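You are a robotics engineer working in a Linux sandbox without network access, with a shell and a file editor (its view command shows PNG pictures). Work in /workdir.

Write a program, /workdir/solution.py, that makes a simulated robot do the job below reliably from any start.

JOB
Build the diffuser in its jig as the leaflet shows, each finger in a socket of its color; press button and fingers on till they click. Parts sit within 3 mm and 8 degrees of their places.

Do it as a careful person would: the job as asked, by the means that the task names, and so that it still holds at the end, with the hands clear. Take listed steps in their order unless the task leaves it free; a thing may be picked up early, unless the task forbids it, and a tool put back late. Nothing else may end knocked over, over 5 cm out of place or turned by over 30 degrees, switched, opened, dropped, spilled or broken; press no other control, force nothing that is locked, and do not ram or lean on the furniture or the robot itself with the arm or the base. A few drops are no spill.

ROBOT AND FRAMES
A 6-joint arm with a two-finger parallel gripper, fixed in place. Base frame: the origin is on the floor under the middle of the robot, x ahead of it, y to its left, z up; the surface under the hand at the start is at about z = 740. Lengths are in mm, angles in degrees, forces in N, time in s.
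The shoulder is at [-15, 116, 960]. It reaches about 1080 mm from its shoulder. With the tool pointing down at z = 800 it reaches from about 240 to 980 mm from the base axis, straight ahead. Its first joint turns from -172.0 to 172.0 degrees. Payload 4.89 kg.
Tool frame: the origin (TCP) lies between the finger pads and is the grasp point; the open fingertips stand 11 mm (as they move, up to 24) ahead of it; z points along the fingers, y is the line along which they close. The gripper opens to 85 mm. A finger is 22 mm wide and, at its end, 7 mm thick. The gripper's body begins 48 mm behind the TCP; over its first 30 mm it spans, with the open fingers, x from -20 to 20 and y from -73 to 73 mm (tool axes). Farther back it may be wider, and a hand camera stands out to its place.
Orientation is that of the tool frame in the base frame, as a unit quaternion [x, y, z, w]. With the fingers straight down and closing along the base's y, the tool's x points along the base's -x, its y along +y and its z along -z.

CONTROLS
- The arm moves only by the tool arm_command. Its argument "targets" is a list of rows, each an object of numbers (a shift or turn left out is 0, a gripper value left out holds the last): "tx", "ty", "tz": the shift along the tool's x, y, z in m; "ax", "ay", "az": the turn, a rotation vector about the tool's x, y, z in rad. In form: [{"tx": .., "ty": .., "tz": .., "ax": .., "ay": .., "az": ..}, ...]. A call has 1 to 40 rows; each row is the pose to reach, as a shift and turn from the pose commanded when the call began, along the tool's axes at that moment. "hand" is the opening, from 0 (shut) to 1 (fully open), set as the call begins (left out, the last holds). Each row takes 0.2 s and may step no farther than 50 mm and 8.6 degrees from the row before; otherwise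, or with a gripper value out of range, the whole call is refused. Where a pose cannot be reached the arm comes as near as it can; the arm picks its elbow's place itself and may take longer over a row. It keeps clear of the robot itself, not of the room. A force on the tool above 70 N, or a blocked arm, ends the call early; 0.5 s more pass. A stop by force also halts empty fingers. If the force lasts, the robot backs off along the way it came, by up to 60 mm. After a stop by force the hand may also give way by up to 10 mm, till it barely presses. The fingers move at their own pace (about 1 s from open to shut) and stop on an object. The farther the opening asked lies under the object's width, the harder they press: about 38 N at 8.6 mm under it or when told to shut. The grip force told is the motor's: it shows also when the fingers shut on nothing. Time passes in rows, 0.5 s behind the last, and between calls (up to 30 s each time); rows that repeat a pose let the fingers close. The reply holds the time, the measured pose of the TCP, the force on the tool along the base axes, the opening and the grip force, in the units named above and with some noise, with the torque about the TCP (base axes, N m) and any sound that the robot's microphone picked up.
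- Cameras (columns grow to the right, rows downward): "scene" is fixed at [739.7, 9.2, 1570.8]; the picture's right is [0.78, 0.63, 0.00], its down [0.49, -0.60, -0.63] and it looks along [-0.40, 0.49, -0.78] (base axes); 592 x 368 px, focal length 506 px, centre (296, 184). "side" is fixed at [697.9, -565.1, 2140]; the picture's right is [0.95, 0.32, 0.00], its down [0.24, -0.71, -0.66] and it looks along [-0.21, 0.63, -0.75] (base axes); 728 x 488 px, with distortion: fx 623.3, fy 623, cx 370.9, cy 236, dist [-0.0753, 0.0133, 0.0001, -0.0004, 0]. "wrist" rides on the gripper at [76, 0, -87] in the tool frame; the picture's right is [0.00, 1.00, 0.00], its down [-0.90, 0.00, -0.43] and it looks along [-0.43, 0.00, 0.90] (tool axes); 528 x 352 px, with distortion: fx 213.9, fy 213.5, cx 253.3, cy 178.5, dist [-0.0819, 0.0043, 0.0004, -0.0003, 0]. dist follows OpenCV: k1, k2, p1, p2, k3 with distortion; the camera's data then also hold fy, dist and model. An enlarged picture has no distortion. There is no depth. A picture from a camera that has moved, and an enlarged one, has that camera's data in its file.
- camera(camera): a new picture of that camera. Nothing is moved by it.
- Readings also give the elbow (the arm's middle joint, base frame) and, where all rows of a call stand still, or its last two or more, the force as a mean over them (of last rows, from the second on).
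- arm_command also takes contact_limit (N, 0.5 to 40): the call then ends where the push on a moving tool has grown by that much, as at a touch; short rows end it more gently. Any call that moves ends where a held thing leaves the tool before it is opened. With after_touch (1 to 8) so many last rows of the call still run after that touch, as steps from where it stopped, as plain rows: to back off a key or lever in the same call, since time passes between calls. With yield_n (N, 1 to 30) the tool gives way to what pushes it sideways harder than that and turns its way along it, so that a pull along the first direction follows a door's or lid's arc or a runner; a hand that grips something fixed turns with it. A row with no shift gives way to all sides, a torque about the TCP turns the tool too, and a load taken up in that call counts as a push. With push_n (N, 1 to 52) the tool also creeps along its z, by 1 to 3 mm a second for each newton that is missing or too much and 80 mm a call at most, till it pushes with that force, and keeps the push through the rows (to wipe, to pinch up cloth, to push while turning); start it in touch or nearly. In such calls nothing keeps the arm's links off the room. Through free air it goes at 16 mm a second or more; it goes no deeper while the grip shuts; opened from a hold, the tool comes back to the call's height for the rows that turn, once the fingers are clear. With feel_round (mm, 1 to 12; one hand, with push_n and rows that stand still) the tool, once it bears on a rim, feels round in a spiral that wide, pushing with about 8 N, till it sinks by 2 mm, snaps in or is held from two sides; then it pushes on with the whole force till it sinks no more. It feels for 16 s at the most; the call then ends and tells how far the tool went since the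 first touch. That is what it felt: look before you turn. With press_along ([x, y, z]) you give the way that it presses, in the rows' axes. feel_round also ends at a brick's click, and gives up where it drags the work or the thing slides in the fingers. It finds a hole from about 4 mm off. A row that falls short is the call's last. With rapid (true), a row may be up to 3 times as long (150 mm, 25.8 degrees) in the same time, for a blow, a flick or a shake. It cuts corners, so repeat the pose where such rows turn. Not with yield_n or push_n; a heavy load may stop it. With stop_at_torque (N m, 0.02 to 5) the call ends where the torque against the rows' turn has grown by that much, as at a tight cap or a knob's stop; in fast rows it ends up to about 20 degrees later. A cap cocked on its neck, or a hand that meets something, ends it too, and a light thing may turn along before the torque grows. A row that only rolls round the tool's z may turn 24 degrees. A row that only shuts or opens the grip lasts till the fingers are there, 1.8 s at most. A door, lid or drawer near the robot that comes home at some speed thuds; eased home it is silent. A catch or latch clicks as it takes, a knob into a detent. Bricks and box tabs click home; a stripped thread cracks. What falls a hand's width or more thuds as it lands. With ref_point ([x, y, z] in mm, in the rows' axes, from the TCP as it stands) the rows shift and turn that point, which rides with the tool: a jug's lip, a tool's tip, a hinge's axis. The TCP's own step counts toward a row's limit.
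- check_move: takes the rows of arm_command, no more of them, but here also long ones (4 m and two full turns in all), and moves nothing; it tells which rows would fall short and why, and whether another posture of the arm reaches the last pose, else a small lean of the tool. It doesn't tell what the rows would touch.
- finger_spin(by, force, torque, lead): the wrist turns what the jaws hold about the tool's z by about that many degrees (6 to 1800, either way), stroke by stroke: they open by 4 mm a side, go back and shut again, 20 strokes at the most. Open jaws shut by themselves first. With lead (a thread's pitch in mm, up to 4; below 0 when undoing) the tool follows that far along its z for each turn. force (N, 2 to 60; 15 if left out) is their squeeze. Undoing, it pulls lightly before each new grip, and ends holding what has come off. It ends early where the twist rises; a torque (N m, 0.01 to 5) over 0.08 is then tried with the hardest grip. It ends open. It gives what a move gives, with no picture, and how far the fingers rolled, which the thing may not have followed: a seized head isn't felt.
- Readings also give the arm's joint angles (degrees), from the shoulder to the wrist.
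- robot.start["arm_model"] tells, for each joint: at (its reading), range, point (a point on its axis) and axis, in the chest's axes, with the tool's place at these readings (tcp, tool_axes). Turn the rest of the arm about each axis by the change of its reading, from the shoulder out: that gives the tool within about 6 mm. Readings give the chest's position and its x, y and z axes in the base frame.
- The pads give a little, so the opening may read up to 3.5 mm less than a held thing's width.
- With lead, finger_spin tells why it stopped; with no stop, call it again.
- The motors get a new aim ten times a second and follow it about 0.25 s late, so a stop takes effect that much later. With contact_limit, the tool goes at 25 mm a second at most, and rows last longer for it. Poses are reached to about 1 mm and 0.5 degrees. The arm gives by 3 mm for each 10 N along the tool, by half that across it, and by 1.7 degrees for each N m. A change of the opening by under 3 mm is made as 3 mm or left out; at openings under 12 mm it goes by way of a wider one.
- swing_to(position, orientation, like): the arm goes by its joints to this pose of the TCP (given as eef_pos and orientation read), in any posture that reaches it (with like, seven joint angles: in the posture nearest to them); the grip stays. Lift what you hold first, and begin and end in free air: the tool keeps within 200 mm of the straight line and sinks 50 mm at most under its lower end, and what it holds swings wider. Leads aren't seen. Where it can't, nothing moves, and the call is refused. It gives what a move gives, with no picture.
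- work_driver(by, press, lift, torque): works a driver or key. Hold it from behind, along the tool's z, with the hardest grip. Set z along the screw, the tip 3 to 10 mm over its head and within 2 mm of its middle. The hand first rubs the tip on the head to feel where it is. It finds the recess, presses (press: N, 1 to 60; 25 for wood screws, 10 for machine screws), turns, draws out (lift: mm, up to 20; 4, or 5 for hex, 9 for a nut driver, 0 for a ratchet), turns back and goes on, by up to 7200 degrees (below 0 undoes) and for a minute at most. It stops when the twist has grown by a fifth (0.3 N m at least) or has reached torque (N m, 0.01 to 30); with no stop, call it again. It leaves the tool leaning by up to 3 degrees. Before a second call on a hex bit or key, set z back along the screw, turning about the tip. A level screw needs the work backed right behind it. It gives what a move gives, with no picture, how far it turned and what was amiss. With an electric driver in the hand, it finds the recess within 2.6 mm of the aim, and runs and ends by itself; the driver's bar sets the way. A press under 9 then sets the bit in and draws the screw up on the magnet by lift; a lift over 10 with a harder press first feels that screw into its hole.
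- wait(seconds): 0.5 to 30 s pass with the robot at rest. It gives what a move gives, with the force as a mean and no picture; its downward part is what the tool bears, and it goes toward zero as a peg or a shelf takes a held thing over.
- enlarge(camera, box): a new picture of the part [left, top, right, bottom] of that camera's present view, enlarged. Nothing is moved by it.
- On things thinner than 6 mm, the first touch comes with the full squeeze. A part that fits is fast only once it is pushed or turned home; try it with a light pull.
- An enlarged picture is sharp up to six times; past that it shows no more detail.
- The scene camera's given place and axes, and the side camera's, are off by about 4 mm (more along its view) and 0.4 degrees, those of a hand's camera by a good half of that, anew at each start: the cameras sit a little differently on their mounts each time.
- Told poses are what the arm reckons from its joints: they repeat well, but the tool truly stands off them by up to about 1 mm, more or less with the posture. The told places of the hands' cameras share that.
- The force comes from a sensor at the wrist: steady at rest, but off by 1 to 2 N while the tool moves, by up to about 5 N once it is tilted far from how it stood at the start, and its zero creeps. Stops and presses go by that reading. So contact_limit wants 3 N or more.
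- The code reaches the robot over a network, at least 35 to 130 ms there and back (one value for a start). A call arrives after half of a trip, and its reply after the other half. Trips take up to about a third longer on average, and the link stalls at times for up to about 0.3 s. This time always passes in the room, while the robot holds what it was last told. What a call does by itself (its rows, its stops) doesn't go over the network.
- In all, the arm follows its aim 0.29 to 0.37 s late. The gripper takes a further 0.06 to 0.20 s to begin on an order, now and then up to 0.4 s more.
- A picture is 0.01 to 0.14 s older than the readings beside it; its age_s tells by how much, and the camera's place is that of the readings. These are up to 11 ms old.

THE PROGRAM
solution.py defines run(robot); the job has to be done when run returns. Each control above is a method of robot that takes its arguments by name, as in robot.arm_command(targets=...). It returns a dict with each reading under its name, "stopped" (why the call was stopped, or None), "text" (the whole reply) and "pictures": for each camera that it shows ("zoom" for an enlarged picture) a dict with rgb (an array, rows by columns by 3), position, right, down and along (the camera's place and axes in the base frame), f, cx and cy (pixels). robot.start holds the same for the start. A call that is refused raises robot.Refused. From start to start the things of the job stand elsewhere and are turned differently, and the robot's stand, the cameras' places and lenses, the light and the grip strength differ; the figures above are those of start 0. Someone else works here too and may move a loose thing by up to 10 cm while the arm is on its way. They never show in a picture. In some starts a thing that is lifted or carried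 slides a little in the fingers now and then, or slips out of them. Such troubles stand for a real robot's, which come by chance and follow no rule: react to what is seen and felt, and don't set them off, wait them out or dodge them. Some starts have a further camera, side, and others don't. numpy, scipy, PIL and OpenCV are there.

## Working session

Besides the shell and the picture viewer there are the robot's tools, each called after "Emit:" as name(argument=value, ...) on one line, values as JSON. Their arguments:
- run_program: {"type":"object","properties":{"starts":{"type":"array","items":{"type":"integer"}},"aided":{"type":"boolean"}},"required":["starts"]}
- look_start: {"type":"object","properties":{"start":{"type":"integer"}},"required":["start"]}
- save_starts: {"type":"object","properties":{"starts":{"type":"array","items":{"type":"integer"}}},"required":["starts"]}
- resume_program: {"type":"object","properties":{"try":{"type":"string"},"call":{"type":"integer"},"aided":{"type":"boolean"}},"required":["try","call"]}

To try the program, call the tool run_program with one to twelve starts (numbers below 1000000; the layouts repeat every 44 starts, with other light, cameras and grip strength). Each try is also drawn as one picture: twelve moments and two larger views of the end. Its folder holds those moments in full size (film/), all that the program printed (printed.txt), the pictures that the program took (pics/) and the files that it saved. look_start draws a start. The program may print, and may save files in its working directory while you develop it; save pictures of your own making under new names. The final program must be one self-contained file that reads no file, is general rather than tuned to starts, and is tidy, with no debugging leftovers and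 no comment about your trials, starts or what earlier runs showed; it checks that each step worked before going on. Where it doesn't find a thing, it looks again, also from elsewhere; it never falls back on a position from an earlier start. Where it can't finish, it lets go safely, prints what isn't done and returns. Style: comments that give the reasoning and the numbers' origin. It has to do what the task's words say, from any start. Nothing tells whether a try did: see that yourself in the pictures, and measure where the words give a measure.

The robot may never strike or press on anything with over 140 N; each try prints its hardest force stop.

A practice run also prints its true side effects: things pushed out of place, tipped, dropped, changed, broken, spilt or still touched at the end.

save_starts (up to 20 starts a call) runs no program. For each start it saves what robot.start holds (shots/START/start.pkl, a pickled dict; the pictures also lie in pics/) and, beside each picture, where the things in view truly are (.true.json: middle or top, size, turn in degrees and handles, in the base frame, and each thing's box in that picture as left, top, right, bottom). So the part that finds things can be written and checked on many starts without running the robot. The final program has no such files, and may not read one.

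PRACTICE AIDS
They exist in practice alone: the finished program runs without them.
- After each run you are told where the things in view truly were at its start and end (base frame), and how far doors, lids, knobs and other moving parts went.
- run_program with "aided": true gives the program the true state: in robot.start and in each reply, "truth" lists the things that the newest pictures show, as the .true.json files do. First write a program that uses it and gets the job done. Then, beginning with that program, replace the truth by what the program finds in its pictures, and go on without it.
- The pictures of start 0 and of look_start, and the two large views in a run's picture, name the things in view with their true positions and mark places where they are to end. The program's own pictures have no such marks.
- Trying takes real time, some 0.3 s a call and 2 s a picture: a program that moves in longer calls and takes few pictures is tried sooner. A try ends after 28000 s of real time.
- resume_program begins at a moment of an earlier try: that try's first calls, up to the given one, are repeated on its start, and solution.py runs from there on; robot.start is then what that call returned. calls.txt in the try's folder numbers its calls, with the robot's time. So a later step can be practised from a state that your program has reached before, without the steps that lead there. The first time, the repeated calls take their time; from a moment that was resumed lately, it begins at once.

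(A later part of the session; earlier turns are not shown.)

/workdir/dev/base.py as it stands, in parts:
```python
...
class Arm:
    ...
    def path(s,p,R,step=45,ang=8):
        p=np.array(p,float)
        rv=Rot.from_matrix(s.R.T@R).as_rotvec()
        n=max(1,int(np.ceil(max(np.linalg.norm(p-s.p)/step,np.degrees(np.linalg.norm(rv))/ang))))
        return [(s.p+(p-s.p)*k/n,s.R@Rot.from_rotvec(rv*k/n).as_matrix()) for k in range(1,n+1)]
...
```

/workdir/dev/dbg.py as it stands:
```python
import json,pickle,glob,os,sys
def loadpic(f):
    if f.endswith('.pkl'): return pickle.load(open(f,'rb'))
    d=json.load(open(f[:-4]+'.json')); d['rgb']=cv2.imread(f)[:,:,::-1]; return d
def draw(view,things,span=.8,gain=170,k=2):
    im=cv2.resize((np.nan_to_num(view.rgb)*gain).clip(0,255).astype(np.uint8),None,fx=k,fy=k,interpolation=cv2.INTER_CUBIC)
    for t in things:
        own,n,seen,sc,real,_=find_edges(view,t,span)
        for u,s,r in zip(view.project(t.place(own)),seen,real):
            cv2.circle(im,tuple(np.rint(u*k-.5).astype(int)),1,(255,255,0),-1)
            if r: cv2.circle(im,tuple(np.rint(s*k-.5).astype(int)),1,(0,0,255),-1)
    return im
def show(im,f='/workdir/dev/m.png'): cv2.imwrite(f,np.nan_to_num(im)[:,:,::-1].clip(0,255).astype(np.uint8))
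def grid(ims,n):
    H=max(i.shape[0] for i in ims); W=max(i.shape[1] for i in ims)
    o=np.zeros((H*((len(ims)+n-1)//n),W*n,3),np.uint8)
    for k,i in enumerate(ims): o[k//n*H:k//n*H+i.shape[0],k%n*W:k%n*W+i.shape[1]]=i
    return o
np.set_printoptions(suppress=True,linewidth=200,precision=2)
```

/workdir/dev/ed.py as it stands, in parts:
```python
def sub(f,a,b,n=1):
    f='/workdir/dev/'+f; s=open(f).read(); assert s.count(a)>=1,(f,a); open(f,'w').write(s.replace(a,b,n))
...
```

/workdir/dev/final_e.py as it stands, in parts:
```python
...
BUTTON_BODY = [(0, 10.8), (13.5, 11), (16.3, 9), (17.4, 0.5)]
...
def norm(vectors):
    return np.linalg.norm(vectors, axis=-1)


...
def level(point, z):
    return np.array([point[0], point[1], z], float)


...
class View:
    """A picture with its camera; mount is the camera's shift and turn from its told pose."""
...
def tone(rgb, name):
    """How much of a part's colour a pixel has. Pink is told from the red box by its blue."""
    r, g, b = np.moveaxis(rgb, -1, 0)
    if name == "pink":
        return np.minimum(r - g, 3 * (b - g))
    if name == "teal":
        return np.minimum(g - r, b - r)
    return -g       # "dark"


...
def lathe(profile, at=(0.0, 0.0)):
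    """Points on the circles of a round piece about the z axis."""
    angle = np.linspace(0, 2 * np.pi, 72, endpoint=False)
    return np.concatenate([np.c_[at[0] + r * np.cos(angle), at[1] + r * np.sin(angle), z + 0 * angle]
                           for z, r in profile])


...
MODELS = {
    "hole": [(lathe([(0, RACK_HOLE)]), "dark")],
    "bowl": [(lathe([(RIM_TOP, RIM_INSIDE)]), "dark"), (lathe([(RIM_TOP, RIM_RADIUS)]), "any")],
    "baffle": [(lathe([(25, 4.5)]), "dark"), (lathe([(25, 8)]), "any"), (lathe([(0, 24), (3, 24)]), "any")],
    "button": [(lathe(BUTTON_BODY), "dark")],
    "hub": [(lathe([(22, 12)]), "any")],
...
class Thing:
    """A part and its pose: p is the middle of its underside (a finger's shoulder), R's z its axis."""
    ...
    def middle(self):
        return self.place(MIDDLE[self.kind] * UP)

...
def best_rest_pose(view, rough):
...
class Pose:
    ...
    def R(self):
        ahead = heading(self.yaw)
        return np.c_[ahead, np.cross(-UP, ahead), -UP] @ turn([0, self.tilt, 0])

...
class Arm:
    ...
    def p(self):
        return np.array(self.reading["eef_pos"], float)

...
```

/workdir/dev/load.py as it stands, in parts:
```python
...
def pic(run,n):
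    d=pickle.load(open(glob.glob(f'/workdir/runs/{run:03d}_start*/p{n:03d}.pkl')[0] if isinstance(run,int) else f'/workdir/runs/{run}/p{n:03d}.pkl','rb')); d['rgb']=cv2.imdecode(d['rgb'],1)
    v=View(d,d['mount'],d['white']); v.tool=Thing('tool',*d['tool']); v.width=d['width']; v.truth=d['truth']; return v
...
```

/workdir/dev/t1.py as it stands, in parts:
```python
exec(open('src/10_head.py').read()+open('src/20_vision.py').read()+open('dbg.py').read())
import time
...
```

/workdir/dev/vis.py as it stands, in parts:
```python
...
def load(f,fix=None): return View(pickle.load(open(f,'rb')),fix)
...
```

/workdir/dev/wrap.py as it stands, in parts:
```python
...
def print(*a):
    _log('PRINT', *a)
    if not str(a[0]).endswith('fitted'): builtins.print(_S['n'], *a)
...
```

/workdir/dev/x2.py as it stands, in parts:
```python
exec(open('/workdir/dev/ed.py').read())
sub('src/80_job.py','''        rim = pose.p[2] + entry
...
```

View /tmp/a.png

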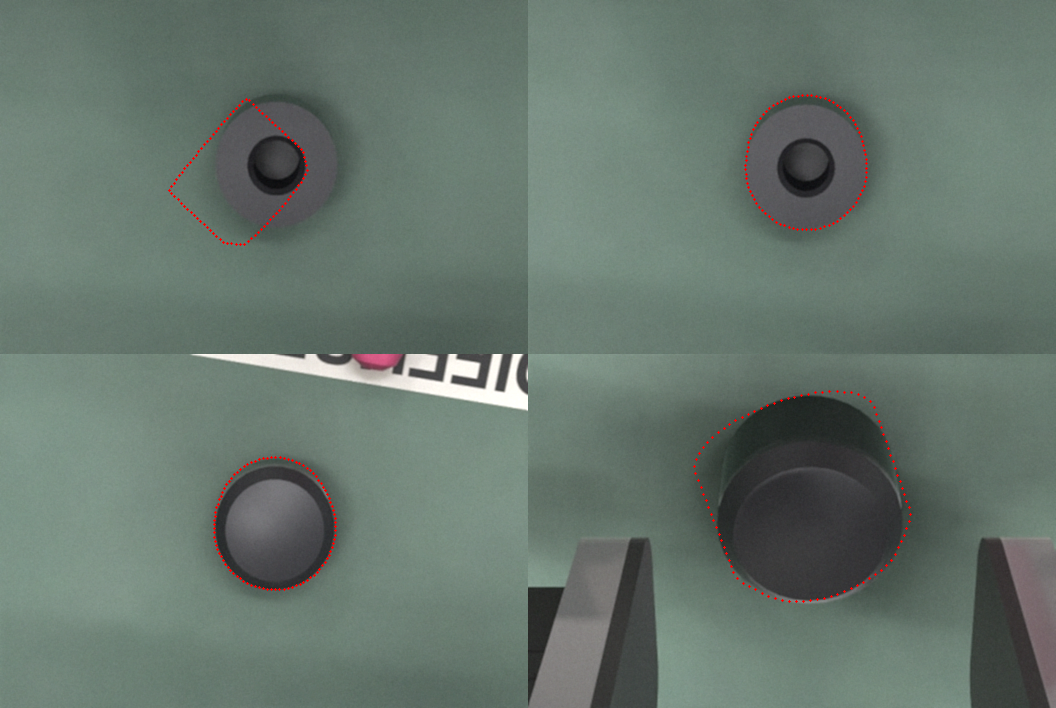

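```bash
cd /workdir/dev; cat wrap.py | head -70; ls /workdir/runs | tr '\n' ' ' | cut -c1-6000
```

```text
# ---- development logging only
import pickle, builtins, traceback
np.set_printoptions(suppress=True, precision=2, linewidth=250)
_LOG = open('log.txt', 'w'); _S = {'n': 0, 'truth': [], 'job': None, 'pic': None}
def _log(*a):
    j = _S['job']; builtins.print(f"[{_S['n']:3d} {j.arm.reading['time'] if j else 0:6.1f}]", *a, file=_LOG, flush=True)
def print(*a):
    _log('PRINT', *a)
    if not str(a[0]).endswith('fitted'): builtins.print(_S['n'], *a)
class _Robot:
    def __init__(s, r): s.r = r; s.start = r.start; s.Refused = r.Refused
    def __getattr__(s, name):
        def call(**kw):
            r = getattr(s.r, name)(**kw); _S['n'] += 1
            if r.get('pictures'):
                _S['truth'] = r.get('truth', []); pic = list(r['pictures'].values())[0]; j = _S['job']
                pickle.dump(dict(pic, position=pic['position'] - np.mean(j.eyes.offsets + [pic['position'] - j.arm.tool.place(CAMERA_AT)], 0), rgb=cv2.imencode('.png', np.asarray(pic['rgb']))[1], tool=(j.arm.tool.p, j.arm.tool.R), width=j.arm.width, held=j.held and (j.held.kind, j.held.p, j.held.R), mount=j.eyes.mount, white=j.eyes.white, truth=_S['truth']), open(f"p{_S['n']:03d}.pkl", 'wb'))
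            if name == 'arm_command':
                extra = [l[:110] for l in r['text'].splitlines() if l.split(':')[0] not in ('time', 'eef_pos', 'orientation', 'contact_force', 'mean force', 'moment', 'gripper_width', 'finger_force', 'joint angles', 'elbow', 'chest position', 'chest axes') and not l.startswith('joints allow')]
                extra = [e for e in extra if not e.startswith('stops so far')]
                if extra or len(kw) > 1 or _S.get('all'): _log('    .', {k: round(v, 2) for k, v in kw.items() if k != 'targets'}, r['eef_pos'], 'F', r['contact_force'], 'w', r['gripper_width'], r['finger_force'], [e.split(':')[0] if 'changed by' in e else e for e in extra])
            return r
        return call
def _fmt(x):
    if isinstance(x, Thing): return f"<{x.kind} {x.p} ax{x.axis} x{bearing(x.R[:,0]):.0f} m{x.match:.2f}>"
    if isinstance(x, Pose): return f"P({x.p} {x.yaw:.0f} {x.tilt:.1f})"
    if isinstance(x, Grip): return f"G({_fmt(x.pose)} open {x.opening:.0f} {'shift' if x.shifting else ''} {'TIGHT' if x.tight else ''} {x.stroke} way {(x.hover.p - x.pose.p).round()})"
    return '' if callable(x) or isinstance(x, View) else str(x)
_NAME = dict(NAMES, button='center button')
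def _truth(t):
    mid = t.place(UP * {'pink': 13.8, 'teal': 8.35, 'baffle': 12.5, 'plate': 11, 'button': 8.7, 'bowl': 56}[t.kind])
    c = [x for x in _S['truth'] if x['name'] == _NAME.get(t.kind, 'diffuser bowl')]
    if not c: return ''
    x = min(c, key=lambda x: norm(mid - x['centre'])); return f"true-own {(x['centre'] - mid).round(1)} tilt {x['tilt']} yaw {x['yaw']}"
def _wrap(cls, name, after=None):
    f = getattr(cls, name)
    def g(self, *a, **k):
        if not after: _log(name, *map(_fmt, a))
        r = f(self, *a, **k)
        if after: after(self, r, *a)
        return r
    setattr(cls, name, g)
for _n in ('take', 'roll', 'pick', 'set_aside', 'survey', 'let_go', 'search', 'study'): _wrap(Worker, _n)
for _n in ('fit_on_post', 'fit_finger', 'stand_in_rack', 'plug_in', 'press_home', 'true_up', 'touch_down'): _wrap(Job, _n)
_track = track
def track(views, guess, freedom, *a, **k):
    t = _track(views, guess, freedom, *a, **k)
    if guess.kind != 'hole': _log('  track', _fmt(t), 'd', guess.own(t.p).round(1), 'dax', (t.axis @ guess.R)[:2], _truth(t) if t.kind != 'hub' else '')
    return t
def _state(self, r, *a):
    b = self.bench; _log('  loose', [(p.kind, *b.station.own(p.middle)[:2].round().astype(int).tolist()) for p in b.loose])
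    pickle.dump(dict(args=a, rack=(b.rack.p, b.rack.R), bowl=b.bowl.p, foot=b.foot, loose=[(p.kind, p.p, p.R) for p in b.loose], built=[(p.kind, p.p, p.R) for p in b.built]), open(f"s{_S['n']:03d}.pkl", 'wb'))
_wrap(Worker, 'scan', _state)
_wrap(Bench, 'update_jig', lambda s, r, v: _state(_S['job'], r))
_wrap(Bench, 'find_leaflet', lambda s, r, v: _log('foot', s.foot))
_wrap(Eyes, 'calibrate', lambda s, r, *a: _log('calib', s.mount, _fmt(r[0]), r[1], s.white))
_wrap(Arm, 'centre_on', lambda s, r, p: _log('    centred', (s.p - p)[:2]))
_sf = socket_filled
def socket_filled(view, home):
    r = _sf(view, home); m = [float(np.nanmedian(tone(view.sample(view.project(home.place(lathe([(0, radius)])))[None]), home.kind))) for radius in (1.0, SOCKET_RING - 1)]
    _S.setdefault('sf', []).append(round(m[0] / m[1], 2))
    if r or m[0] / m[1] > .25: _log('  mouth/ring', round(m[0] / m[1], 2), r, _truth(home))
    return r
_roll = Worker.roll
def _roll2(self, g):
    _S['all'] = 1
    try: _roll(self, g)
    finally: _S['all'] = 0
002_start1 003_start7 004_start7 005_start7 006_start7 007_start7 008_start7 009_start11 009_start2 010_start0 011_start0 011_start1 011_start16 011_start5 012_start11 012_start16 012_start2 012_start3 012_start4 012_start5 012_start6 012_start8 013_start8 014_start2 014_start3 014_start4 014_start6 015_start44 015_start49 015_start52 015_start57 015_start62 015_start63 016_start45 016_start46 016_start47 016_start52 017_start48 017_start50 017_start51 017_start53 018_start54 018_start55 018_start56 018_start58 018_start59 018_start60 019_start58 019_start61 019_start88 019_start90 019_start91 019_start96 021_start61 022_start61 023_start92 023_start93 023_start94 023_start95 023_start97 023_start99 024_start100 024_start101 024_start102 024_start95 024_start98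 024_start99 025_start20 025_start21 025_start22 025_start23 025_start24 025_start25 026_start25 028_start25 029_start135 029_start142 029_start150 029_start69 030_start26 030_start27 030_start28 030_start29 030_start30 030_start31 030_start32 030_start33 030_start34 030_start35 031_start35 032_start35 033_start35 034_start29 035_start29 036_start113 036_start36 036_start37 036_start38 036_start39 036_start40 036_start41 036_start42 036_start43 036_start500 037_start42 038_start42 039_start17 039_start3 039_start42 040_start17 040_start3 040_start38 040_start42 040_start5 040_start8 041_start17 041_start38 041_start42 041_start5 045_start2008 045_start2027 045_start2039 045_start2041 045_start2050 045_start500 046_start2005 046_start2008 046_start2018 046_start2022 046_start2027 046_start2033 046_start2039 046_start2050 047_start2001 047_start2002 047_start2003 047_start2004 047_start2006 047_start2007 047_start2009 047_start2010 047_start2011 047_start2012 048_start2027 048_start2039 048_start2050 048_start500 049_start2002 049_start2009 049_start2010 049_start2039 050_start2002 050_start2009 050_start2010 050_start2012 050_start2039 050_start2041 051_start2002 051_start2009 051_start2039 052_start2002 052_start2009 053_start2010 053_start2012 053_start2014 053_start2020 053_start2039 053_start2041 054_start2010 054_start2012 054_start2020 055_start3036 055_start3037 055_start3038 055_start3039 055_start3040 055_start3041 055_start3042 055_start3043 055_start3044 055_start3045 055_start3046 056_start3039 057_start3037 057_start3039 057_start3047 057_start3048 057_start3049 057_start3050 057_start3051 057_start3052 057_start3053 057_start3054 
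```

```bash
cd /workdir/dev; grep -h "track <button" ../runs/047_start2001/log.txt | head -30; grep -l "track <button" ../runs/0[345]*/log.txt | wc -l; nproc
```

```text
24
2
```

```bash
cd /workdir/dev; ls ../runs/047_start2001 | head -5; grep -c "track <button" ../runs/*/log.txt | grep -v ":0" | tr '\n' ' ' | sed 's#../runs/##g; s#/log.txt##g'; grep -h "track <button" ../runs/049_start2002/log.txt | head -20
```

```text
calls.txt
film
film.png
log.txt
p002.pkl
010_start0:4 011_start0:5 011_start1:5 012_start11:5 012_start16:5 012_start2:5 012_start3:5 012_start4:5 012_start5:5 012_start6:5 012_start8:5 014_start2:5 014_start3:5 014_start4:5 014_start6:5 015_start44:5 015_start49:5 015_start57:5 015_start62:5 015_start63:5 016_start45:5 016_start46:5 016_start47:5 016_start52:5 017_start48:7 017_start50:9 017_start53:8 018_start54:5 018_start55:5 018_start56:5 018_start58:5 018_start59:5 018_start60:5 019_start58:5 019_start61:5 019_start88:5 019_start90:5 019_start91:5 019_start96:5 023_start92:5 023_start93:5 023_start94:5 023_start95:5 023_start97:5 023_start99:5 024_start100:5 024_start101:7 024_start102:5 024_start95:5 024_start98:5 024_start99:5 026_start25:5 029_start135:5 029_start142:5 029_start150:5 029_start69:5 031_start35:5 034_start29:5 035_start29:5 039_start17:67 039_start3:67 039_start42:40 040_start17:24 040_start3:88 040_start38:103 040_start42:15 040_start5:51 040_start8:74 041_start17:60 041_start38:61 041_start42:59 041_start5:89 046_start2005:17 046_start2008:17 046_start2018:17 046_start2022:17 046_start2027:17 046_start2033:17 046_start2039:17 046_start2050:17 
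```

```bash
cd /workdir/dev; grep -h "track <button" ../runs/041_start5/log.txt | cut -c1-200 | awk '{print $1,$2}' | uniq -c | head -30; grep -h "track <button" ../runs/041_start5/log.txt | head -20 | cut -c1-220
```

```text
     13 [ 67
      1 [ 70
     13 [ 84
      1 [ 87
      1 [ 98
      1 [100 161.7]
     13 [105 166.4]
      1 [108 174.2]
     13 [118 196.2]
      1 [121 200.5]
     13 [131 218.8]
      1 [134 223.7]
     13 [148 244.2]
      1 [151 248.3]
      2 [156 256.2]
      1 [165 269.2]
[ 67  112.4]   track <button [265.89 776.59 739.59] ax[0. 0. 1.] x0 m0.88> d [-0.2 -0.5  0. ] dax [0. 0.] true-own [0.1 0.4 0.7] tilt 0 yaw -34.0
[ 67  112.4]   track <button [256.33 774.75 750.58] ax[ 0.98  0.22 -0.  ] x-172 m0.42> d [ 0.  -2.3 -1.1] dax [0.   0.22] true-own [ 1.2  0.3 -1.6] tilt 0 yaw -34.0
[ 67  112.4]   track <button [258.23 771.46 750.58] ax[ 0.82  0.57 -0.  ] x-146 m0.44> d [ 0.  -0.9 -0.9] dax [0.   0.09] true-own [ 0.6  0.5 -1.6] tilt 0 yaw -34.0
[ 67  112.4]   track <button [261.86 768.78 750.58] ax[ 0.46  0.89 -0.  ] x-119 m0.37> d [ 0.  -0.5 -0.6] dax [0.   0.05] true-own [ 0.2  0.5 -1.6] tilt 0 yaw -34.0
[ 67  112.4]   track <button [264.87 767.46 750.58] ax[ 0.13  0.99 -0.  ] x-95 m0.43> d [ 0.   1.2 -0.9] dax [ 0.   -0.13] true-own [ 0.   0.9 -1.6] tilt 0 yaw -34.0
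[ 67  112.4]   track <button [270.05 767.78 750.58] ax[-0.4   0.92 -0.  ] x-64 m0.39> d [ 0.   1.2 -1.3] dax [ 0.   -0.12] true-own [-0.6  1.2 -1.6] tilt 0 yaw -34.0
[ 67  112.4]   track <button [274.21 770.88 750.58] ax[-0.79  0.61  0.  ] x150 m0.35> d [ 0.   1.3 -1.4] dax [-0.   -0.13] true-own [-1.3  0.8 -1.6] tilt 0 yaw -34.0
[ 67  112.4]   track <button [273.05 778.13 750.58] ax[-0.99 -0.16  0.  ] x-174 m0.36> d [ 0.  -1.1  1.7] dax [-0.    0.16] true-own [ 1.5  0.3 -1.6] tilt 0 yaw -34.0
[ 67  112.4]   track <button [272.55 780.98 750.59] ax[-0.85 -0.53  0.  ] x-149 m0.35> d [-0.  -0.2  1.2] dax [-0.    0.03] true-own [ 0.8  0.6 -1.6] tilt 0 yaw -34.0
[ 67  112.4]   track <button [270.62 784.18 750.59] ax[-0.53 -0.85  0.  ] x-121 m0.36> d [0.  0.4 0.3] dax [-0.   -0.04] true-own [ 0.   0.2 -1.6] tilt 0 yaw -34.0
[ 67  112.4]   track <button [266.85 785.47 750.59] ax[-0.09 -1.    0.  ] x-94 m0.33> d [0.  0.8 0.3] dax [-0.   -0.09] true-own [-0.   0.2 -1.6] tilt 0 yaw -34.0
[ 67  112.4]   track <button [263.25 783.5  750.58] ax[ 0.4  -0.92  0.  ] x-63 m0.33> d [0.  0.8 1.7] dax [-0.   -0.11] true-own [-0.8  1.5 -1.6] tilt 0 yaw -34.0
[ 67  112.4]   track <button [257.56 782.53 750.58] ax[ 0.83 -0.55  0.  ] x-35 m0.36> d [ 0.   0.5 -1.4] dax [-0.   -0.06] true-own [ 1.2 -0.7 -1.6] tilt 0 yaw -34.0
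[ 70  117.8]   track <button [265.78 776.18 739.57] ax[0. 0. 1.] x0 m0.75> d [-0.1 -0.4 -0. ] dax [-0. -0.] true-own [0.2 0.8 0.7] tilt 0 yaw -34.0
[ 84  137.6]   track <button [333.99 603.74 739.59] ax[0. 0. 1.] x0 m0.88> d [-0.3 -0.5  0. ] dax [0. 0.] true-own [0.  0.3 0.7] tilt 0 yaw -16.0
[ 84  137.6]   track <button [324.35 602.48 750.58] ax[ 0.99  0.16 -0.  ] x-175 m0.42> d [ 0.  -1.7 -1.2] dax [0.   0.16] true-own [ 1.1  0.1 -1.6] tilt 0 yaw -16.0
[ 84  137.6]   track <button [325.9  599.55 750.58] ax[ 0.88  0.48 -0.  ] x-150 m0.40> d [ 0.   0.1 -0.9] dax [ 0.   -0.02] true-own [ 0.5  0.3 -1.6] tilt 0 yaw -16.0
[ 84  137.6]   track <button [329.07 596.23 750.58] ax[ 0.55  0.84 -0.  ] x-122 m0.45> d [ 0.   0.5 -0.8] dax [ 0.   -0.05] true-own [ 0.2  0.5 -1.6] tilt 0 yaw -16.0
[ 84  137.6]   track <button [334.19 594.39 750.58] ax[ 0.  1. -0.] x-92 m0.44> d [ 0.   0.1 -1.1] dax [ 0. -0.] true-own [-0.2  0.9 -1.6] tilt 0 yaw -16.0
[ 84  137.6]   track <button [337.63 594.66 750.58] ax[-0.34  0.94 -0.  ] x-66 m0.40> d [ 0.   1.9 -1.3] dax [ 0.   -0.17] true-own [-0.6  1.2 -1.6] tilt 0 yaw -16.0
```

```bash
cd /workdir/dev; cat > t61.py <<'E'
exec(open('load.py').read())
import re,os,sys
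from PIL import Image
cases=[]
for f in sorted(glob.glob('/workdir/runs/0[34]*/log.txt')):
    run=f.split('/')[-2]; by={}
    for l in open(f):
        m=re.match(r'\[\s*(\d+)\s+[\d.]+\]\s+track <button \[(.*?)\] ax\[(.*?)\] x(\S+) m([\d.]+)>(.*)',l)
        if m: by.setdefault(int(m[1]),[]).append((np.array(m[2].split(),float),np.array(m[3].split(),float),float(m[5]),m[6]))
    for n,ts in by.items():
        if len(ts)>=13 and os.path.exists(f'/workdir/runs/{run}/p{n:03d}.pkl'):
            best=max(ts,key=lambda t:t[2]); cases.append((run,n,ts[0][0],best))
print(len(cases))
pickle.dump(cases,open('bcases.pkl','wb'))
for c in cases: print(c[0],c[1],c[3][1],c[3][2],c[3][3].split('true-own')[-1])
E
python3 t61.py
```

```text
62
039_start17 31 [0. 0. 1.] 0.83  [-0.1 -0.3  0.3] tilt 0 yaw -132.0
039_start17 54 [0.89 0.46 0.  ] 0.91  [ 0.7 -0.  -0. ] tilt 90 yaw -62.0
039_start17 68 [-0. -0.  1.] 0.78  [-1.3 -0.7  0.3] tilt 180 yaw -6.0
039_start17 95 [-0.52 -0.86 -0.  ] 0.98  [-0.1 -0.  -0. ] tilt 90 yaw -31.0
039_start17 109 [-0.  0.  1.] 0.81  [-0.4  0.1  0.3] tilt 0 yaw -43.0
039_start3 31 [0. 0. 1.] 0.85  [ 0.4 -0.6  0. ] tilt 0 yaw 8.0
039_start3 46 [0.83 0.55 0.  ] 0.75  [ 0.5 -0.9 -0.3] tilt 88 yaw -55.0
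039_start3 58 [0. 0. 1.] 0.74  [-0.5 -1.6  0. ] tilt 180 yaw -102.0
039_start3 77 [-0.8  -0.61  0.  ] 1.0  [-0.6 -0.8 -0.3] tilt 88 yaw -51.0
039_start3 90 [0. 0. 1.] 0.91  [ 0.1 -1.1  0. ] tilt 0 yaw -7.0
039_start42 31 [-0.  0.  1.] 0.83  [-0.2  0.3  0.6] tilt 0 yaw 180.0
039_start42 43 [0.6 0.8 0. ] 0.85  [-0.2 -0.1  0.3] tilt 90 yaw 143.0
039_start42 55 [-0. -0.  1.] 0.76  [-1.  -0.6  0.6] tilt 180 yaw 105.0
040_start17 71 [-0.  0.  1.] 0.87  [-0.1 -0.2  0.6] tilt 0 yaw -132.0
040_start3 85 [0. 0. 1.] 0.84  [ 0.4 -0.7  0.1] tilt 0 yaw 8.0
040_start3 102 [0. 0. 1.] 0.95  [ 0.4 -0.6  0.1] tilt 0 yaw 159.0
040_start3 119 [-0. -0. -1.] 0.66  [ 0.  -1.   0.1] tilt 180 yaw -4.0
040_start3 218 [-0.8 -0.6 -0. ] 1.0  [ 0.2 -0.9 -0.2] tilt 90 yaw -54.0
040_start3 234 [0. 0. 1.] 0.93  [ 0.1 -0.9  0.1] tilt 0 yaw -65.0
040_start3 251 [0. 0. 1.] 0.92  [ 0.1 -0.3  0.1] tilt 0 yaw -60.0
040_start38 73 [ 0. -0.  1.] 0.88  [0.8 0.4 0.2] tilt 0 yaw -167.0
040_start38 105 [-0.84  0.54 -0.  ] 0.93  [ 1.1  0.5 -0.1] tilt 90 yaw 55.0
040_start38 118 [ 0. -0.  1.] 0.88  [ 0.6 -0.2  0.2] tilt 0 yaw 146.0
040_start38 135 [ 0. -0.  1.] 0.88  [ 0.7 -0.1  0.2] tilt 0 yaw 135.0
040_start38 252 [-0.  0. -1.] 0.9  [0.3 0.2 0.2] tilt 180 yaw 30.0
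040_start38 282 [-0.88  0.48  0.  ] 1.0  [ 1.1  0.4 -0.1] tilt 89 yaw 62.0
040_start38 296 [ 0. -0.  1.] 0.89  [ 1.3 -0.   0.2] tilt 0 yaw 112.0
040_start42 89 [-0.  0.  1.] 0.83  [0.  0.3 0.6] tilt 0 yaw 180.0
040_start5 78 [0. 0. 1.] 0.89  [0.2 0.4 0.9] tilt 0 yaw -34.0
040_start5 152 [ 0.96 -0.28 -0.  ] 0.96  [ 0.5 -0.3  0.6] tilt 90 yaw 73.0
040_start5 165 [-0.  0.  1.] 0.88  [ 0.7 -0.2  0.9] tilt 0 yaw 120.0
040_start8 70 [0. 0. 1.] 0.88  [ 0.4 -0.   1.2] tilt 0 yaw 159.0
040_start8 94 [-0.81 -0.59 -0.  ] 0.95  [0.6 0.3 0.9] tilt 90 yaw -54.0
040_start8 109 [ 0. -0.  1.] 0.87  [0.1 0.9 1.2] tilt 0 yaw -69.0
040_start8 131 [0. 0. 1.] 0.85  [0.6 0.6 1.2] tilt 0 yaw -52.0
040_start8 151 [0. 0. 1.] 0.82  [0.6 0.4 1.2] tilt 0 yaw -65.0
041_start17 72 [-0.  0.  1.] 0.85  [-0.2 -0.3  0.4] tilt 0 yaw -132.0
041_start17 117 [0.78 0.62 0.  ] 0.91  [0.7 0.2 0.1] tilt 90 yaw -52.0
041_start17 130 [ 0.16 -0.99  0.  ] 0.94  [ 0.1 -0.3  0.1] tilt 90 yaw -171.0
041_start17 143 [-0.  0.  1.] 0.85  [0.2 0.1 0.4] tilt 0 yaw 111.0
041_start38 89 [ 0. -0.  1.] 0.87  [1.2 0.4 0.1] tilt 0 yaw -167.0
041_start38 126 [ 0. -0.  1.] 0.82  [1.1 0.3 0.1] tilt 0 yaw -70.0
041_start38 143 [ 0. -0.  1.] 0.91  [ 1.3 -0.1  0.1] tilt 0 yaw -64.0
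041_start38 160 [ 0. -0.  1.] 0.88  [ 0.7 -0.6  0.1] tilt 0 yaw -41.0
041_start42 81 [-0.  0.  1.] 0.85  [-0.1  0.3  0.7] tilt 0 yaw 180.0
041_start42 99 [-0.  0.  1.] 0.83  [-0.1  0.1  0.7] tilt 0 yaw -175.0
041_start42 118 [-0.  0.  1.] 0.77  [-0.2  0.   0.7] tilt 0 yaw -141.0
041_start42 133 [0. 0. 1.] 0.88  [-0.1  0.   0.7] tilt 0 yaw -156.0
041_start5 67 [0. 0. 1.] 0.88  [0.1 0.4 0.7] tilt 0 yaw -34.0
041_start5 84 [0. 0. 1.] 0.88  [0.  0.3 0.7] tilt 0 yaw -16.0
041_start5 105 [0.75 0.66 0.  ] 0.87  [1.  0.3 0.4] tilt 90 yaw -49.0
041_start5 118 [ 0.2  -0.98 -0.  ] 1.0  [0.  0.4 0.4] tilt 90 yaw -169.0
041_start5 131 [-0.  0.  1.] 0.88  [0.7 0.6 0.7] tilt 0 yaw -118.0
041_start5 148 [0. 0. 1.] 0.85  [0.3 0.1 0.7] tilt 0 yaw -111.0
046_start2005 67 [0. 0. 1.] 0.91  d [ 0.1 -0.4  0. ] dax [0. 0.] 
046_start2008 71 [-0.  0.  1.] 0.89  d [ 0.1 -0.5  0. ] dax [-0.  0.] 
046_start2018 84 [ 0. -0.  1.] 0.88  d [ 0.1 -0.   0. ] dax [ 0. -0.] 
046_start2022 75 [0. 0. 1.] 0.88  d [-0.4 -1.2  0. ] dax [0. 0.] 
046_start2027 69 [-0. -0.  1.] 0.77  d [ 0.3  0.1 -0. ] dax [-0. -0.] 
046_start2033 67 [0. 0. 1.] 0.81  d [-0.  -0.4 -0. ] dax [0. 0.] 
046_start2039 72 [0. 0. 1.] 0.82  d [-0.  -0.4 -0. ] dax [0. 0.] 
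046_start2050 70 [-0.  0.  1.] 0.8  d [-0.3 -0.8 -0. ] dax [-0.  0.] 
```

```bash
cd /workdir/dev; cat > t62.py <<'E'
exec(open('load.py').read())
import sys
from PIL import Image
W=float(sys.argv[1]); _tone=tone
def tone(rgb,name):
    if name=='grey':
        r,g,b=np.moveaxis(rgb,-1,0); return -g-W*abs(g-r)
    return _tone(rgb,name)
MODELS['button']=[(lathe(BUTTON_BODY),'grey')]
cases=pickle.load(open('bcases.pkl','rb')); rng=np.random.default_rng(0)
out=[];fal=[]
for i,(run,n,p0,best) in enumerate(cases):
    if abs(best[1][2]-1)<.01 and 'tilt 180' not in best[3] and i%3: continue
    v=pic(run,n); ax=best[1]/norm(best[1]); mid=best[0]+8.7*ax; floor=mid[2]-(8.7 if abs(ax[2])>.9 else 11)
    rough=Thing('button',level(mid+rng.normal(0,1.5,3),floor),np.eye(3))
    b=best_rest_pose(v,rough); tr=best[3].split('tilt')[-1].split()[0] if 'tilt' in best[3] else '0'
    ghost=Thing('button',rough.p+level(v.R[:,0],0)*34*(1 if i%2 else -1),np.eye(3))
    f=best_rest_pose(v,ghost).match
    out.append(f"{tr}:{b.lean:.0f}/{b.match:.2f}/{norm(b.middle-mid):.1f}"); fal.append(round(f,2))
print(W,' '.join(out)); print('false',sorted(fal)[-8:],np.mean(fal))
run='/workdir/runs/057_start3052/pics/'; w=np.array([154.58,159.26,149.23])
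for n in (109,293,88):
    f=glob.glob(run+f'{n:03d}_*.json')[0]; d=json.load(open(f)); d['rgb']=np.array(Image.open(f[:-4]+'png').convert('RGB')); v=View(d,white=w)
    c=v.size/2; ray=v.R@np.r_[(c-v.centre)/v.focal,1]; P=v.p+ray*(748.7-v.p[2])/ray[2]
    b=best_rest_pose(v,Thing('button',level(P,740),np.eye(3))); print(n,b.middle.round(1),round(b.lean),round(b.match,2))
E
(python3 t62.py 0 > /tmp/o0 & python3 t62.py 1 > /tmp/o1; wait; python3 t62.py 2 > /tmp/o2 & python3 t62.py 3 > /tmp/o3; wait); cat /tmp/o0 /tmp/o1 /tmp/o2 /tmp/o3
```

```text
0.0 0:0/0.83/0.0 90:90/0.92/0.0 180:180/0.88/0.7 90:90/0.98/0.0 88:90/0.75/0.0 180:180/0.91/0.7 88:90/1.00/0.0 0:0/0.91/0.0 90:90/0.85/0.0 180:180/0.70/0.7 0:0/0.95/0.0 180:180/0.66/0.0 90:90/1.00/0.0 0:0/0.93/0.0 90:90/0.93/0.1 180:180/0.90/0.0 89:90/1.00/0.0 0:0/0.83/0.0 90:90/0.95/0.0 0:0/0.89/0.0 90:90/0.95/0.0 0:0/0.88/0.0 0:0/0.85/0.0 90:90/0.91/0.0 90:90/0.94/0.0 0:0/0.85/0.0 0:0/0.91/0.0 0:0/0.82/0.0 0:0/0.88/0.0 90:90/0.87/0.1 90:90/1.00/0.0 0:0/0.92/0.0 0:0/0.88/0.0 0:0/0.84/0.0
false [0.01, 0.05, 0.06, 0.06, 0.07, 0.09, 0.11, 0.24] 0.020294117647058824
109 [351.2 656.9 751. ] 90 0.25
293 [344.4 658.  748.7] 180 0.61
88 [298.9 609.7 748.7] 0 0.83
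1.0 0:0/0.81/0.0 90:90/0.91/0.0 180:180/0.88/0.7 90:90/0.98/0.0 88:90/0.74/0.0 180:180/0.91/0.7 88:90/1.00/0.0 0:0/0.91/0.0 90:90/0.84/0.0 180:180/0.68/0.7 0:0/0.93/0.0 180:180/0.77/0.0 90:90/1.00/0.0 0:0/0.93/0.0 90:90/0.95/0.0 180:180/0.91/0.0 89:90/1.00/0.0 0:0/0.85/0.0 90:90/0.95/0.0 0:0/0.89/0.0 90:90/1.00/0.1 0:0/0.87/0.0 0:0/0.83/0.0 90:90/0.91/0.0 90:90/0.94/0.0 0:0/0.86/0.0 0:0/0.91/0.0 0:0/0.84/0.0 0:0/0.87/0.0 90:90/0.85/0.1 90:90/1.00/0.0 0:0/0.89/0.0 0:0/0.88/0.0 0:0/0.79/0.0
false [0.05, 0.06, 0.07, 0.09, 0.1, 0.13, 0.13, 0.23] 0.02823529411764706
109 [344.5 658.3 748.7] 180 0.84
293 [344.4 658.  748.7] 180 0.93
88 [298.9 609.7 748.7] 0 0.85
2.0 0:0/0.80/0.0 90:90/0.92/0.0 180:180/0.88/0.7 90:90/0.98/0.0 88:90/0.74/0.0 180:180/0.91/0.7 88:90/1.00/0.0 0:0/0.92/0.0 90:90/0.84/0.0 180:180/0.69/0.7 0:0/0.89/0.0 180:180/0.88/0.1 90:90/1.00/0.0 0:0/0.93/0.0 90:90/0.97/0.1 180:180/0.91/0.0 89:90/1.00/0.0 0:0/0.85/0.0 90:90/0.94/0.1 0:0/0.89/0.0 90:90/0.99/0.1 0:0/0.88/0.0 0:0/0.84/0.0 90:90/0.91/0.0 90:90/0.96/0.0 0:0/0.87/0.0 0:0/0.88/0.0 0:0/0.84/0.0 0:0/0.87/0.0 90:90/0.85/0.1 90:90/1.00/0.0 0:0/0.88/0.0 0:0/0.89/0.0 0:0/0.78/0.0
false [0.12, 0.12, 0.13, 0.13, 0.14, 0.14, 0.28, 0.35] 0.05588235294117648
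109 [344.5 658.3 748.7] 180 0.89
293 [344.4 657.9 748.7] 180 0.91
88 [298.9 609.7 748.7] 0 0.82
3.0 0:0/0.79/0.0 90:90/0.92/0.0 180:180/0.86/0.7 90:90/0.98/0.0 88:90/0.74/0.0 180:180/0.91/0.7 88:90/1.00/0.0 0:0/0.92/0.0 90:90/0.85/0.0 180:180/0.69/0.7 0:0/0.88/0.0 180:180/0.89/0.1 90:90/1.00/0.0 0:0/0.94/0.0 90:90/0.99/0.1 180:180/0.90/0.0 89:90/1.00/0.0 0:0/0.85/0.0 90:90/0.94/0.1 0:0/0.89/0.0 90:90/0.97/0.0 0:0/0.87/0.0 0:0/0.84/0.0 90:90/0.92/0.0 90:90/0.96/0.0 0:0/0.87/0.0 0:0/0.87/0.0 0:0/0.84/0.0 0:0/0.85/0.0 90:90/0.86/0.1 90:90/1.00/0.0 0:0/0.87/0.0 0:0/0.89/0.0 0:0/0.76/0.0
false [0.2, 0.2, 0.2, 0.21, 0.22, 0.31, 0.38, 0.41] 0.10205882352941176
109 [344.5 658.3 748.7] 180 0.83
293 [344.4 657.9 748.7] 180 0.91
88 [298.8 609.8 748.7] 0 0.83
```

```bash
cd /workdir/dev; python3 - <<'E'
exec(open('/workdir/dev/ed.py').read())
sub('src/20_vision.py','''    return -g       # "dark"
''','''    if name == "grey":      # the button's gloss can be as bright as the green mat
        return -g - abs(g - r)
    return -g       # "dark"
''')
sub('src/20_vision.py','''(lathe(BUTTON_BODY), "dark")''','''(lathe(BUTTON_BODY), "grey")''')
E
./mk.sh; cp ../solution.py final_f.py; cp -r src src_v9; diff final_e.py final_f.py
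```

```text
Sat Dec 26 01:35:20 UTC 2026
184a185,186
>     if name == "grey":      # the button's gloss can be as bright as the green mat
>         return -g - abs(g - r)
245c247
<     "button": [(lathe(BUTTON_BODY), "dark")],
---
>     "button": [(lathe(BUTTON_BODY), "grey")],
```

Emit:
run_program(starts=[3055,3056,3057,3058,3059,3060,3061,3062,3063,3064,3074,3078])

```text
start 3055: the program ran to its end; ended at 695 s after 408 calls; force stops 0; side effects: none; picture: runs/058_start3055/film.png
truly, at the start (base frame, mm): air baffle middle [299.0, 648.0, 752.0], turned 50.0 degrees; face plate middle [202.0, 404.0, 751.0], turned 14.0 degrees; center button middle [422.0, 693.0, 749.0], turned 37.0 degrees; long finger middle [418.0, 327.0, 747.0], turned 156.0 degrees; long finger middle [597.0, 410.0, 747.0], turned 23.0 degrees; long finger middle [420.0, 458.0, 747.0], turned 21.0 degrees; short finger middle [352.0, 357.0, 747.0], turned -143.0 degrees; short finger middle [376.0, 684.0, 747.0], turned 111.0 degrees; short finger middle [263.0, 705.0, 747.0], turned -78.0 degrees; red gift box lid flap middle [379.0, 222.0, 741.0], turned to -0.0 degrees (shut 90.0, open 0.0); red gift box lid middle [439.0, 162.0, 741.0], turned to -0.0 degrees (shut 90.0, open 0.0); red gift box right lid wing middle [514.0, 240.0, 741.0], turned to 0.0 degrees (shut 90.0, open 0.0); red gift box left lid wing middle [361.0, 87.0, 741.0], turned to 0.0 degrees (shut 90.0, open 0.0); diffuser bowl middle [385.0, 555.0, 796.0], turned -45.0 degrees; red gift box back wall middle [503.0, 98.0, 741.0], turned to -0.0 degrees (shut 90.0, open 0.0); red gift box right back ear middle [590.0, 181.0, 741.0], turned to 0.0 degrees (shut 90.0, open 0.0)
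truly, at the end (base frame, mm): air baffle middle [386.0, 555.0, 809.0], turned 12.0 degrees; face plate middle [385.0, 554.0, 830.0], turned -44.0 degrees; center button middle [386.0, 555.0, 850.0], turned 37.0 degrees; long finger middle [424.0, 545.0, 842.0], turned -49.0 degrees; long finger middle [358.0, 525.0, 842.0], turned -69.0 degrees; long finger middle [374.0, 593.0, 842.0], turned 36.0 degrees; short finger middle [346.0, 564.0, 836.0], turned -43.0 degrees; short finger middle [413.0, 583.0, 836.0], turned 10.0 degrees; short finger middle [396.0, 516.0, 836.0], turned 141.0 degrees; diffuser bowl middle [386.0, 554.0, 796.0], turned -43.0 degrees; red gift box lid flap middle [379.0, 222.0, 741.0], turned to -0.0 degrees (shut 90.0, open 0.0); lamp lens middle [108.0, 652.0, 753.0], turned -45.0 degrees; medium roller middle [159.0, 703.0, 771.0], turned -45.0 degrees; red gift box lid middle [439.0, 162.0, 741.0], turned to -0.0 degrees (shut 90.0, open 0.0); red gift box right lid wing middle [514.0, 240.0, 741.0], turned to 0.0 degrees (shut 90.0, open 0.0); red gift box left lid wing middle [361.0, 87.0, 741.0], turned to 0.0 degrees (shut 90.0, open 0.0)
truly, parts that move: red gift box lid flap turns from 90 (shut) to 0 (open) degrees: -0 at the start, -0 to -0 on the way, -0 at the end; red gift box lid turns from 90 (shut) to 0 (open) degrees: -0 at the start, -0 to -0 on the way, -0 at the end; red gift box right lid wing turns from 90 (shut) to 0 (open) degrees: 0 at the start, 0 to 0 on the way, 0 at the end; red gift box left lid wing turns from 90 (shut) to 0 (open) degrees: 0 at the start, 0 to 0 on the way, 0 at the end; red gift box back wall turns from 90 (shut) to 0 (open) degrees: -0 at the start, -0 to -0 on the way, -0 at the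 end; red gift box right back ear turns from 90 (shut) to 0 (open) degrees: 0 at the start, 0 to 0 on the way, 0 at the end
air baffle fitted
face plate fitted
centre button fitted
long finger fitted
long finger fitted
long finger fitted
short finger fitted
short finger fitted
short finger fitted

start 3056: the program ran to its end; ended at 701 s after 419 calls; force stops 0; side effects: none; picture: runs/058_start3056/film.png
truly, at the start (base frame, mm): air baffle middle [253.0, 532.0, 752.0], turned -52.0 degrees; face plate middle [419.0, 666.0, 751.0], turned -37.0 degrees; center button middle [292.0, 415.0, 749.0], turned 125.0 degrees; long finger middle [528.0, 636.0, 747.0], turned -167.0 degrees; long finger middle [414.0, 390.0, 747.0], turned -158.0 degrees; long finger middle [372.0, 467.0, 747.0], turned 40.0 degrees; short finger middle [477.0, 335.0, 747.0], turned 9.0 degrees; short finger middle [359.0, 509.0, 747.0], turned 19.0 degrees; short finger middle [649.0, 497.0, 747.0], turned 162.0 degrees; lamp lens middle [214.0, 616.0, 753.0], turned -45.0 degrees; medium roller middle [265.0, 667.0, 771.0], turned -45.0 degrees; small roller middle [221.0, 711.0, 771.0], turned -45.0 degrees; small roller middle [126.0, 704.0, 771.0], turned -45.0 degrees; heat dial middle [170.0, 660.0, 748.0], turned -5.0 degrees; medium roller middle [177.0, 755.0, 771.0], turned -45.0 degrees; large roller middle [316.0, 718.0, 771.0], turned -45.0 degrees
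truly, at the end (base frame, mm): air baffle middle [492.0, 520.0, 809.0], turned -70.0 degrees; face plate middle [492.0, 520.0, 830.0], turned -45.0 degrees; center button middle [492.0, 520.0, 850.0], turned 116.0 degrees; long finger middle [530.0, 510.0, 842.0], turned 47.0 degrees; long finger middle [464.0, 492.0, 842.0], turned -35.0 degrees; long finger middle [481.0, 559.0, 842.0], turned 144.0 degrees; short finger middle [453.0, 530.0, 836.0], turned 44.0 degrees; short finger middle [520.0, 548.0, 836.0], turned 109.0 degrees; short finger middle [502.0, 481.0, 836.0], turned 93.0 degrees; diffuser bowl middle [492.0, 520.0, 796.0], turned -44.0 degrees; red gift box lid flap middle [485.0, 187.0, 741.0], turned to -0.0 degrees (shut 90.0, open 0.0); lamp lens middle [214.0, 616.0, 753.0], turned -45.0 degrees; medium roller middle [265.0, 667.0, 771.0], turned -45.0 degrees; red gift box lid middle [545.0, 126.0, 741.0], turned to -0.0 degrees (shut 90.0, open 0.0); red gift box right lid wing middle [620.0, 205.0, 741.0], turned to 0.0 degrees (shut 90.0, open 0.0); red gift box left lid wing middle [467.0, 52.0, 741.0], turned to 0.0 degrees (shut 90.0, open 0.0)
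truly, parts that move: red gift box right lid wing turns from 90 (shut) to 0 (open) degrees: 0 at the start, 0 to 0 on the way, 0 at the end; red gift box lid flap turns from 90 (shut) to 0 (open) degrees: -0 at the start, -0 to -0 on the way, -0 at the end; red gift box lid turns from 90 (shut) to 0 (open) degrees: -0 at the start, -0 to -0 on the way, -0 at the end; red gift box right back ear turns from 90 (shut) to 0 (open) degrees: 0 at the start, 0 to 0 on the way, 0 at the end; red gift box back wall turns from 90 (shut) to 0 (open) degrees: -0 at the start, -0 to -0 on the way, -0 at the end; red gift box left lid wing turns from 90 (shut) to 0 (open) degrees: 0 at the start, 0 to 0 on the way, 0 at the end
air baffle fitted
face plate fitted
centre button fitted
long finger fitted
long finger fitted
long finger fitted
short finger fitted
short finger fitted
short finger fitted

start 3057: the program ran to its end; ended at 677 s after 389 calls; force stops 0; side effects: none; picture: runs/058_start3057/film.png
truly, at the start (base frame, mm): air baffle middle [389.0, 843.0, 752.0], turned -60.0 degrees; face plate middle [302.0, 469.0, 751.0], turned -108.0 degrees; center button middle [487.0, 727.0, 749.0], turned 33.0 degrees; long finger middle [266.0, 729.0, 747.0], turned 57.0 degrees; long finger middle [558.0, 700.0, 747.0], turned 17.0 degrees; long finger middle [361.0, 674.0, 747.0], turned 45.0 degrees; short finger middle [641.0, 532.0, 747.0], turned 175.0 degrees; short finger middle [215.0, 629.0, 747.0], turned -75.0 degrees; short finger middle [583.0, 654.0, 747.0], turned -73.0 degrees; red gift box back wall middle [574.0, 169.0, 741.0], turned to -0.0 degrees (shut 90.0, open 0.0); red gift box lid middle [510.0, 232.0, 741.0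], turned to -0.0 degrees (shut 90.0, open 0.0); red gift box left lid wing middle [432.0, 158.0, 741.0], turned to 0.0 degrees (shut 90.0, open 0.0); red gift box left back ear middle [491.0, 82.0, 741.0], turned to 0.0 degrees (shut 90.0, open 0.0); red gift box middle [641.0, 101.0, 741.0], turned 45.0 degrees; red gift box lid flap middle [450.0, 293.0, 741.0], turned to -0.0 degrees (shut 90.0, open 0.0); red gift box right lid wing middle [584.0, 311.0, 741.0], turned to 0.0 degrees (shut 90.0, open 0.0)
truly, at the end (base frame, mm): air baffle middle [456.0, 626.0, 809.0], turned -131.0 degrees; face plate middle [456.0, 625.0, 830.0], turned -164.0 degrees; center button middle [456.0, 625.0, 850.0], turned 32.0 degrees; long finger middle [445.0, 664.0, 842.0], turned 103.0 degrees; long finger middle [495.0, 615.0, 842.0], turned 26.0 degrees; long finger middle [428.0, 597.0, 842.0], turned 42.0 degrees; short finger middle [467.0, 587.0, 836.0], turned -116.0 degrees; short finger middle [417.0, 635.0, 836.0], turned -155.0 degrees; short finger middle [484.0, 654.0, 836.0], turned 89.0 degrees; diffuser bowl middle [456.0, 625.0, 796.0], turned -44.0 degrees; red gift box lid flap middle [450.0, 293.0, 741.0], turned to -0.0 degrees (shut 90.0, open 0.0); lamp lens middle [179.0, 722.0, 753.0], turned -45.0 degrees; medium roller middle [229.0, 773.0, 771.0], turned -45.0 degrees; red gift box lid middle [510.0, 232.0, 741.0], turned to -0.0 degrees (shut 90.0, open 0.0); red gift box right lid wing middle [584.0, 311.0, 741.0], turned to 0.0 degrees (shut 90.0, open 0.0); red gift box left lid wing middle [432.0, 158.0, 741.0], turned to 0.0 degrees (shut 90.0, open 0.0)
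truly, parts that move: red gift box back wall turns from 90 (shut) to 0 (open) degrees: -0 at the start, -0 to -0 on the way, -0 at the end; red gift box lid turns from 90 (shut) to 0 (open) degrees: -0 at the start, -0 to -0 on the way, -0 at the end; red gift box left lid wing turns from 90 (shut) to 0 (open) degrees: 0 at the start, 0 to 0 on the way, 0 at the end; red gift box left back ear turns from 90 (shut) to 0 (open) degrees: 0 at the start, 0 to 0 on the way, 0 at the end; red gift box lid flap turns from 90 (shut) to 0 (open) degrees: -0 at the start, -0 to -0 on the way, -0 at the end; red gift box right lid wing turns from 90 (shut) to 0 (open) degrees: 0 at the start, 0 to 0 on the way, 0 at the end; red gift box right back ear turns from 90 (shut) to 0 (open) degrees: 0 at the start, 0 to 0 on the way, 0 at the end
air baffle fitted
face plate fitted
centre button fitted
long finger fitted
long finger fitted
long finger fitted
short finger fitted
short finger fitted
short finger fitted

start 3058: the program ran to its end; ended at 688 s after 437 calls; force stops 0; side effects: none; picture: runs/058_start3058/film.png
truly, at the start (base frame, mm): air baffle middle [213.0, 500.0, 752.0], turned -118.0 degrees; face plate middle [400.0, 733.0, 751.0], turned -48.0 degrees; center button middle [348.0, 445.0, 749.0], turned 158.0 degrees; long finger middle [672.0, 403.0, 747.0], turned -57.0 degrees; long finger middle [528.0, 627.0, 747.0], turned -133.0 degrees; long finger middle [296.0, 663.0, 747.0], turned -137.0 degrees; short finger middle [324.0, 333.0, 747.0], turned 160.0 degrees; short finger middle [603.0, 556.0, 747.0], turned 35.0 degrees; short finger middle [300.0, 498.0, 747.0], turned 11.0 degrees; lamp lens middle [179.0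, 652.0, 753.0], turned -45.0 degrees; medium roller middle [229.0, 703.0, 771.0], turned -45.0 degrees; heat dial middle [135.0, 695.0, 748.0], turned -5.0 degrees; small roller middle [91.0, 739.0, 771.0], turned -45.0 degrees; small roller middle [186.0, 746.0, 771.0], turned -45.0 degrees; diffuser bowl middle [456.0, 555.0, 796.0], turned -45.0 degrees; large roller middle [280.0, 753.0, 771.0], turned -45.0 degrees
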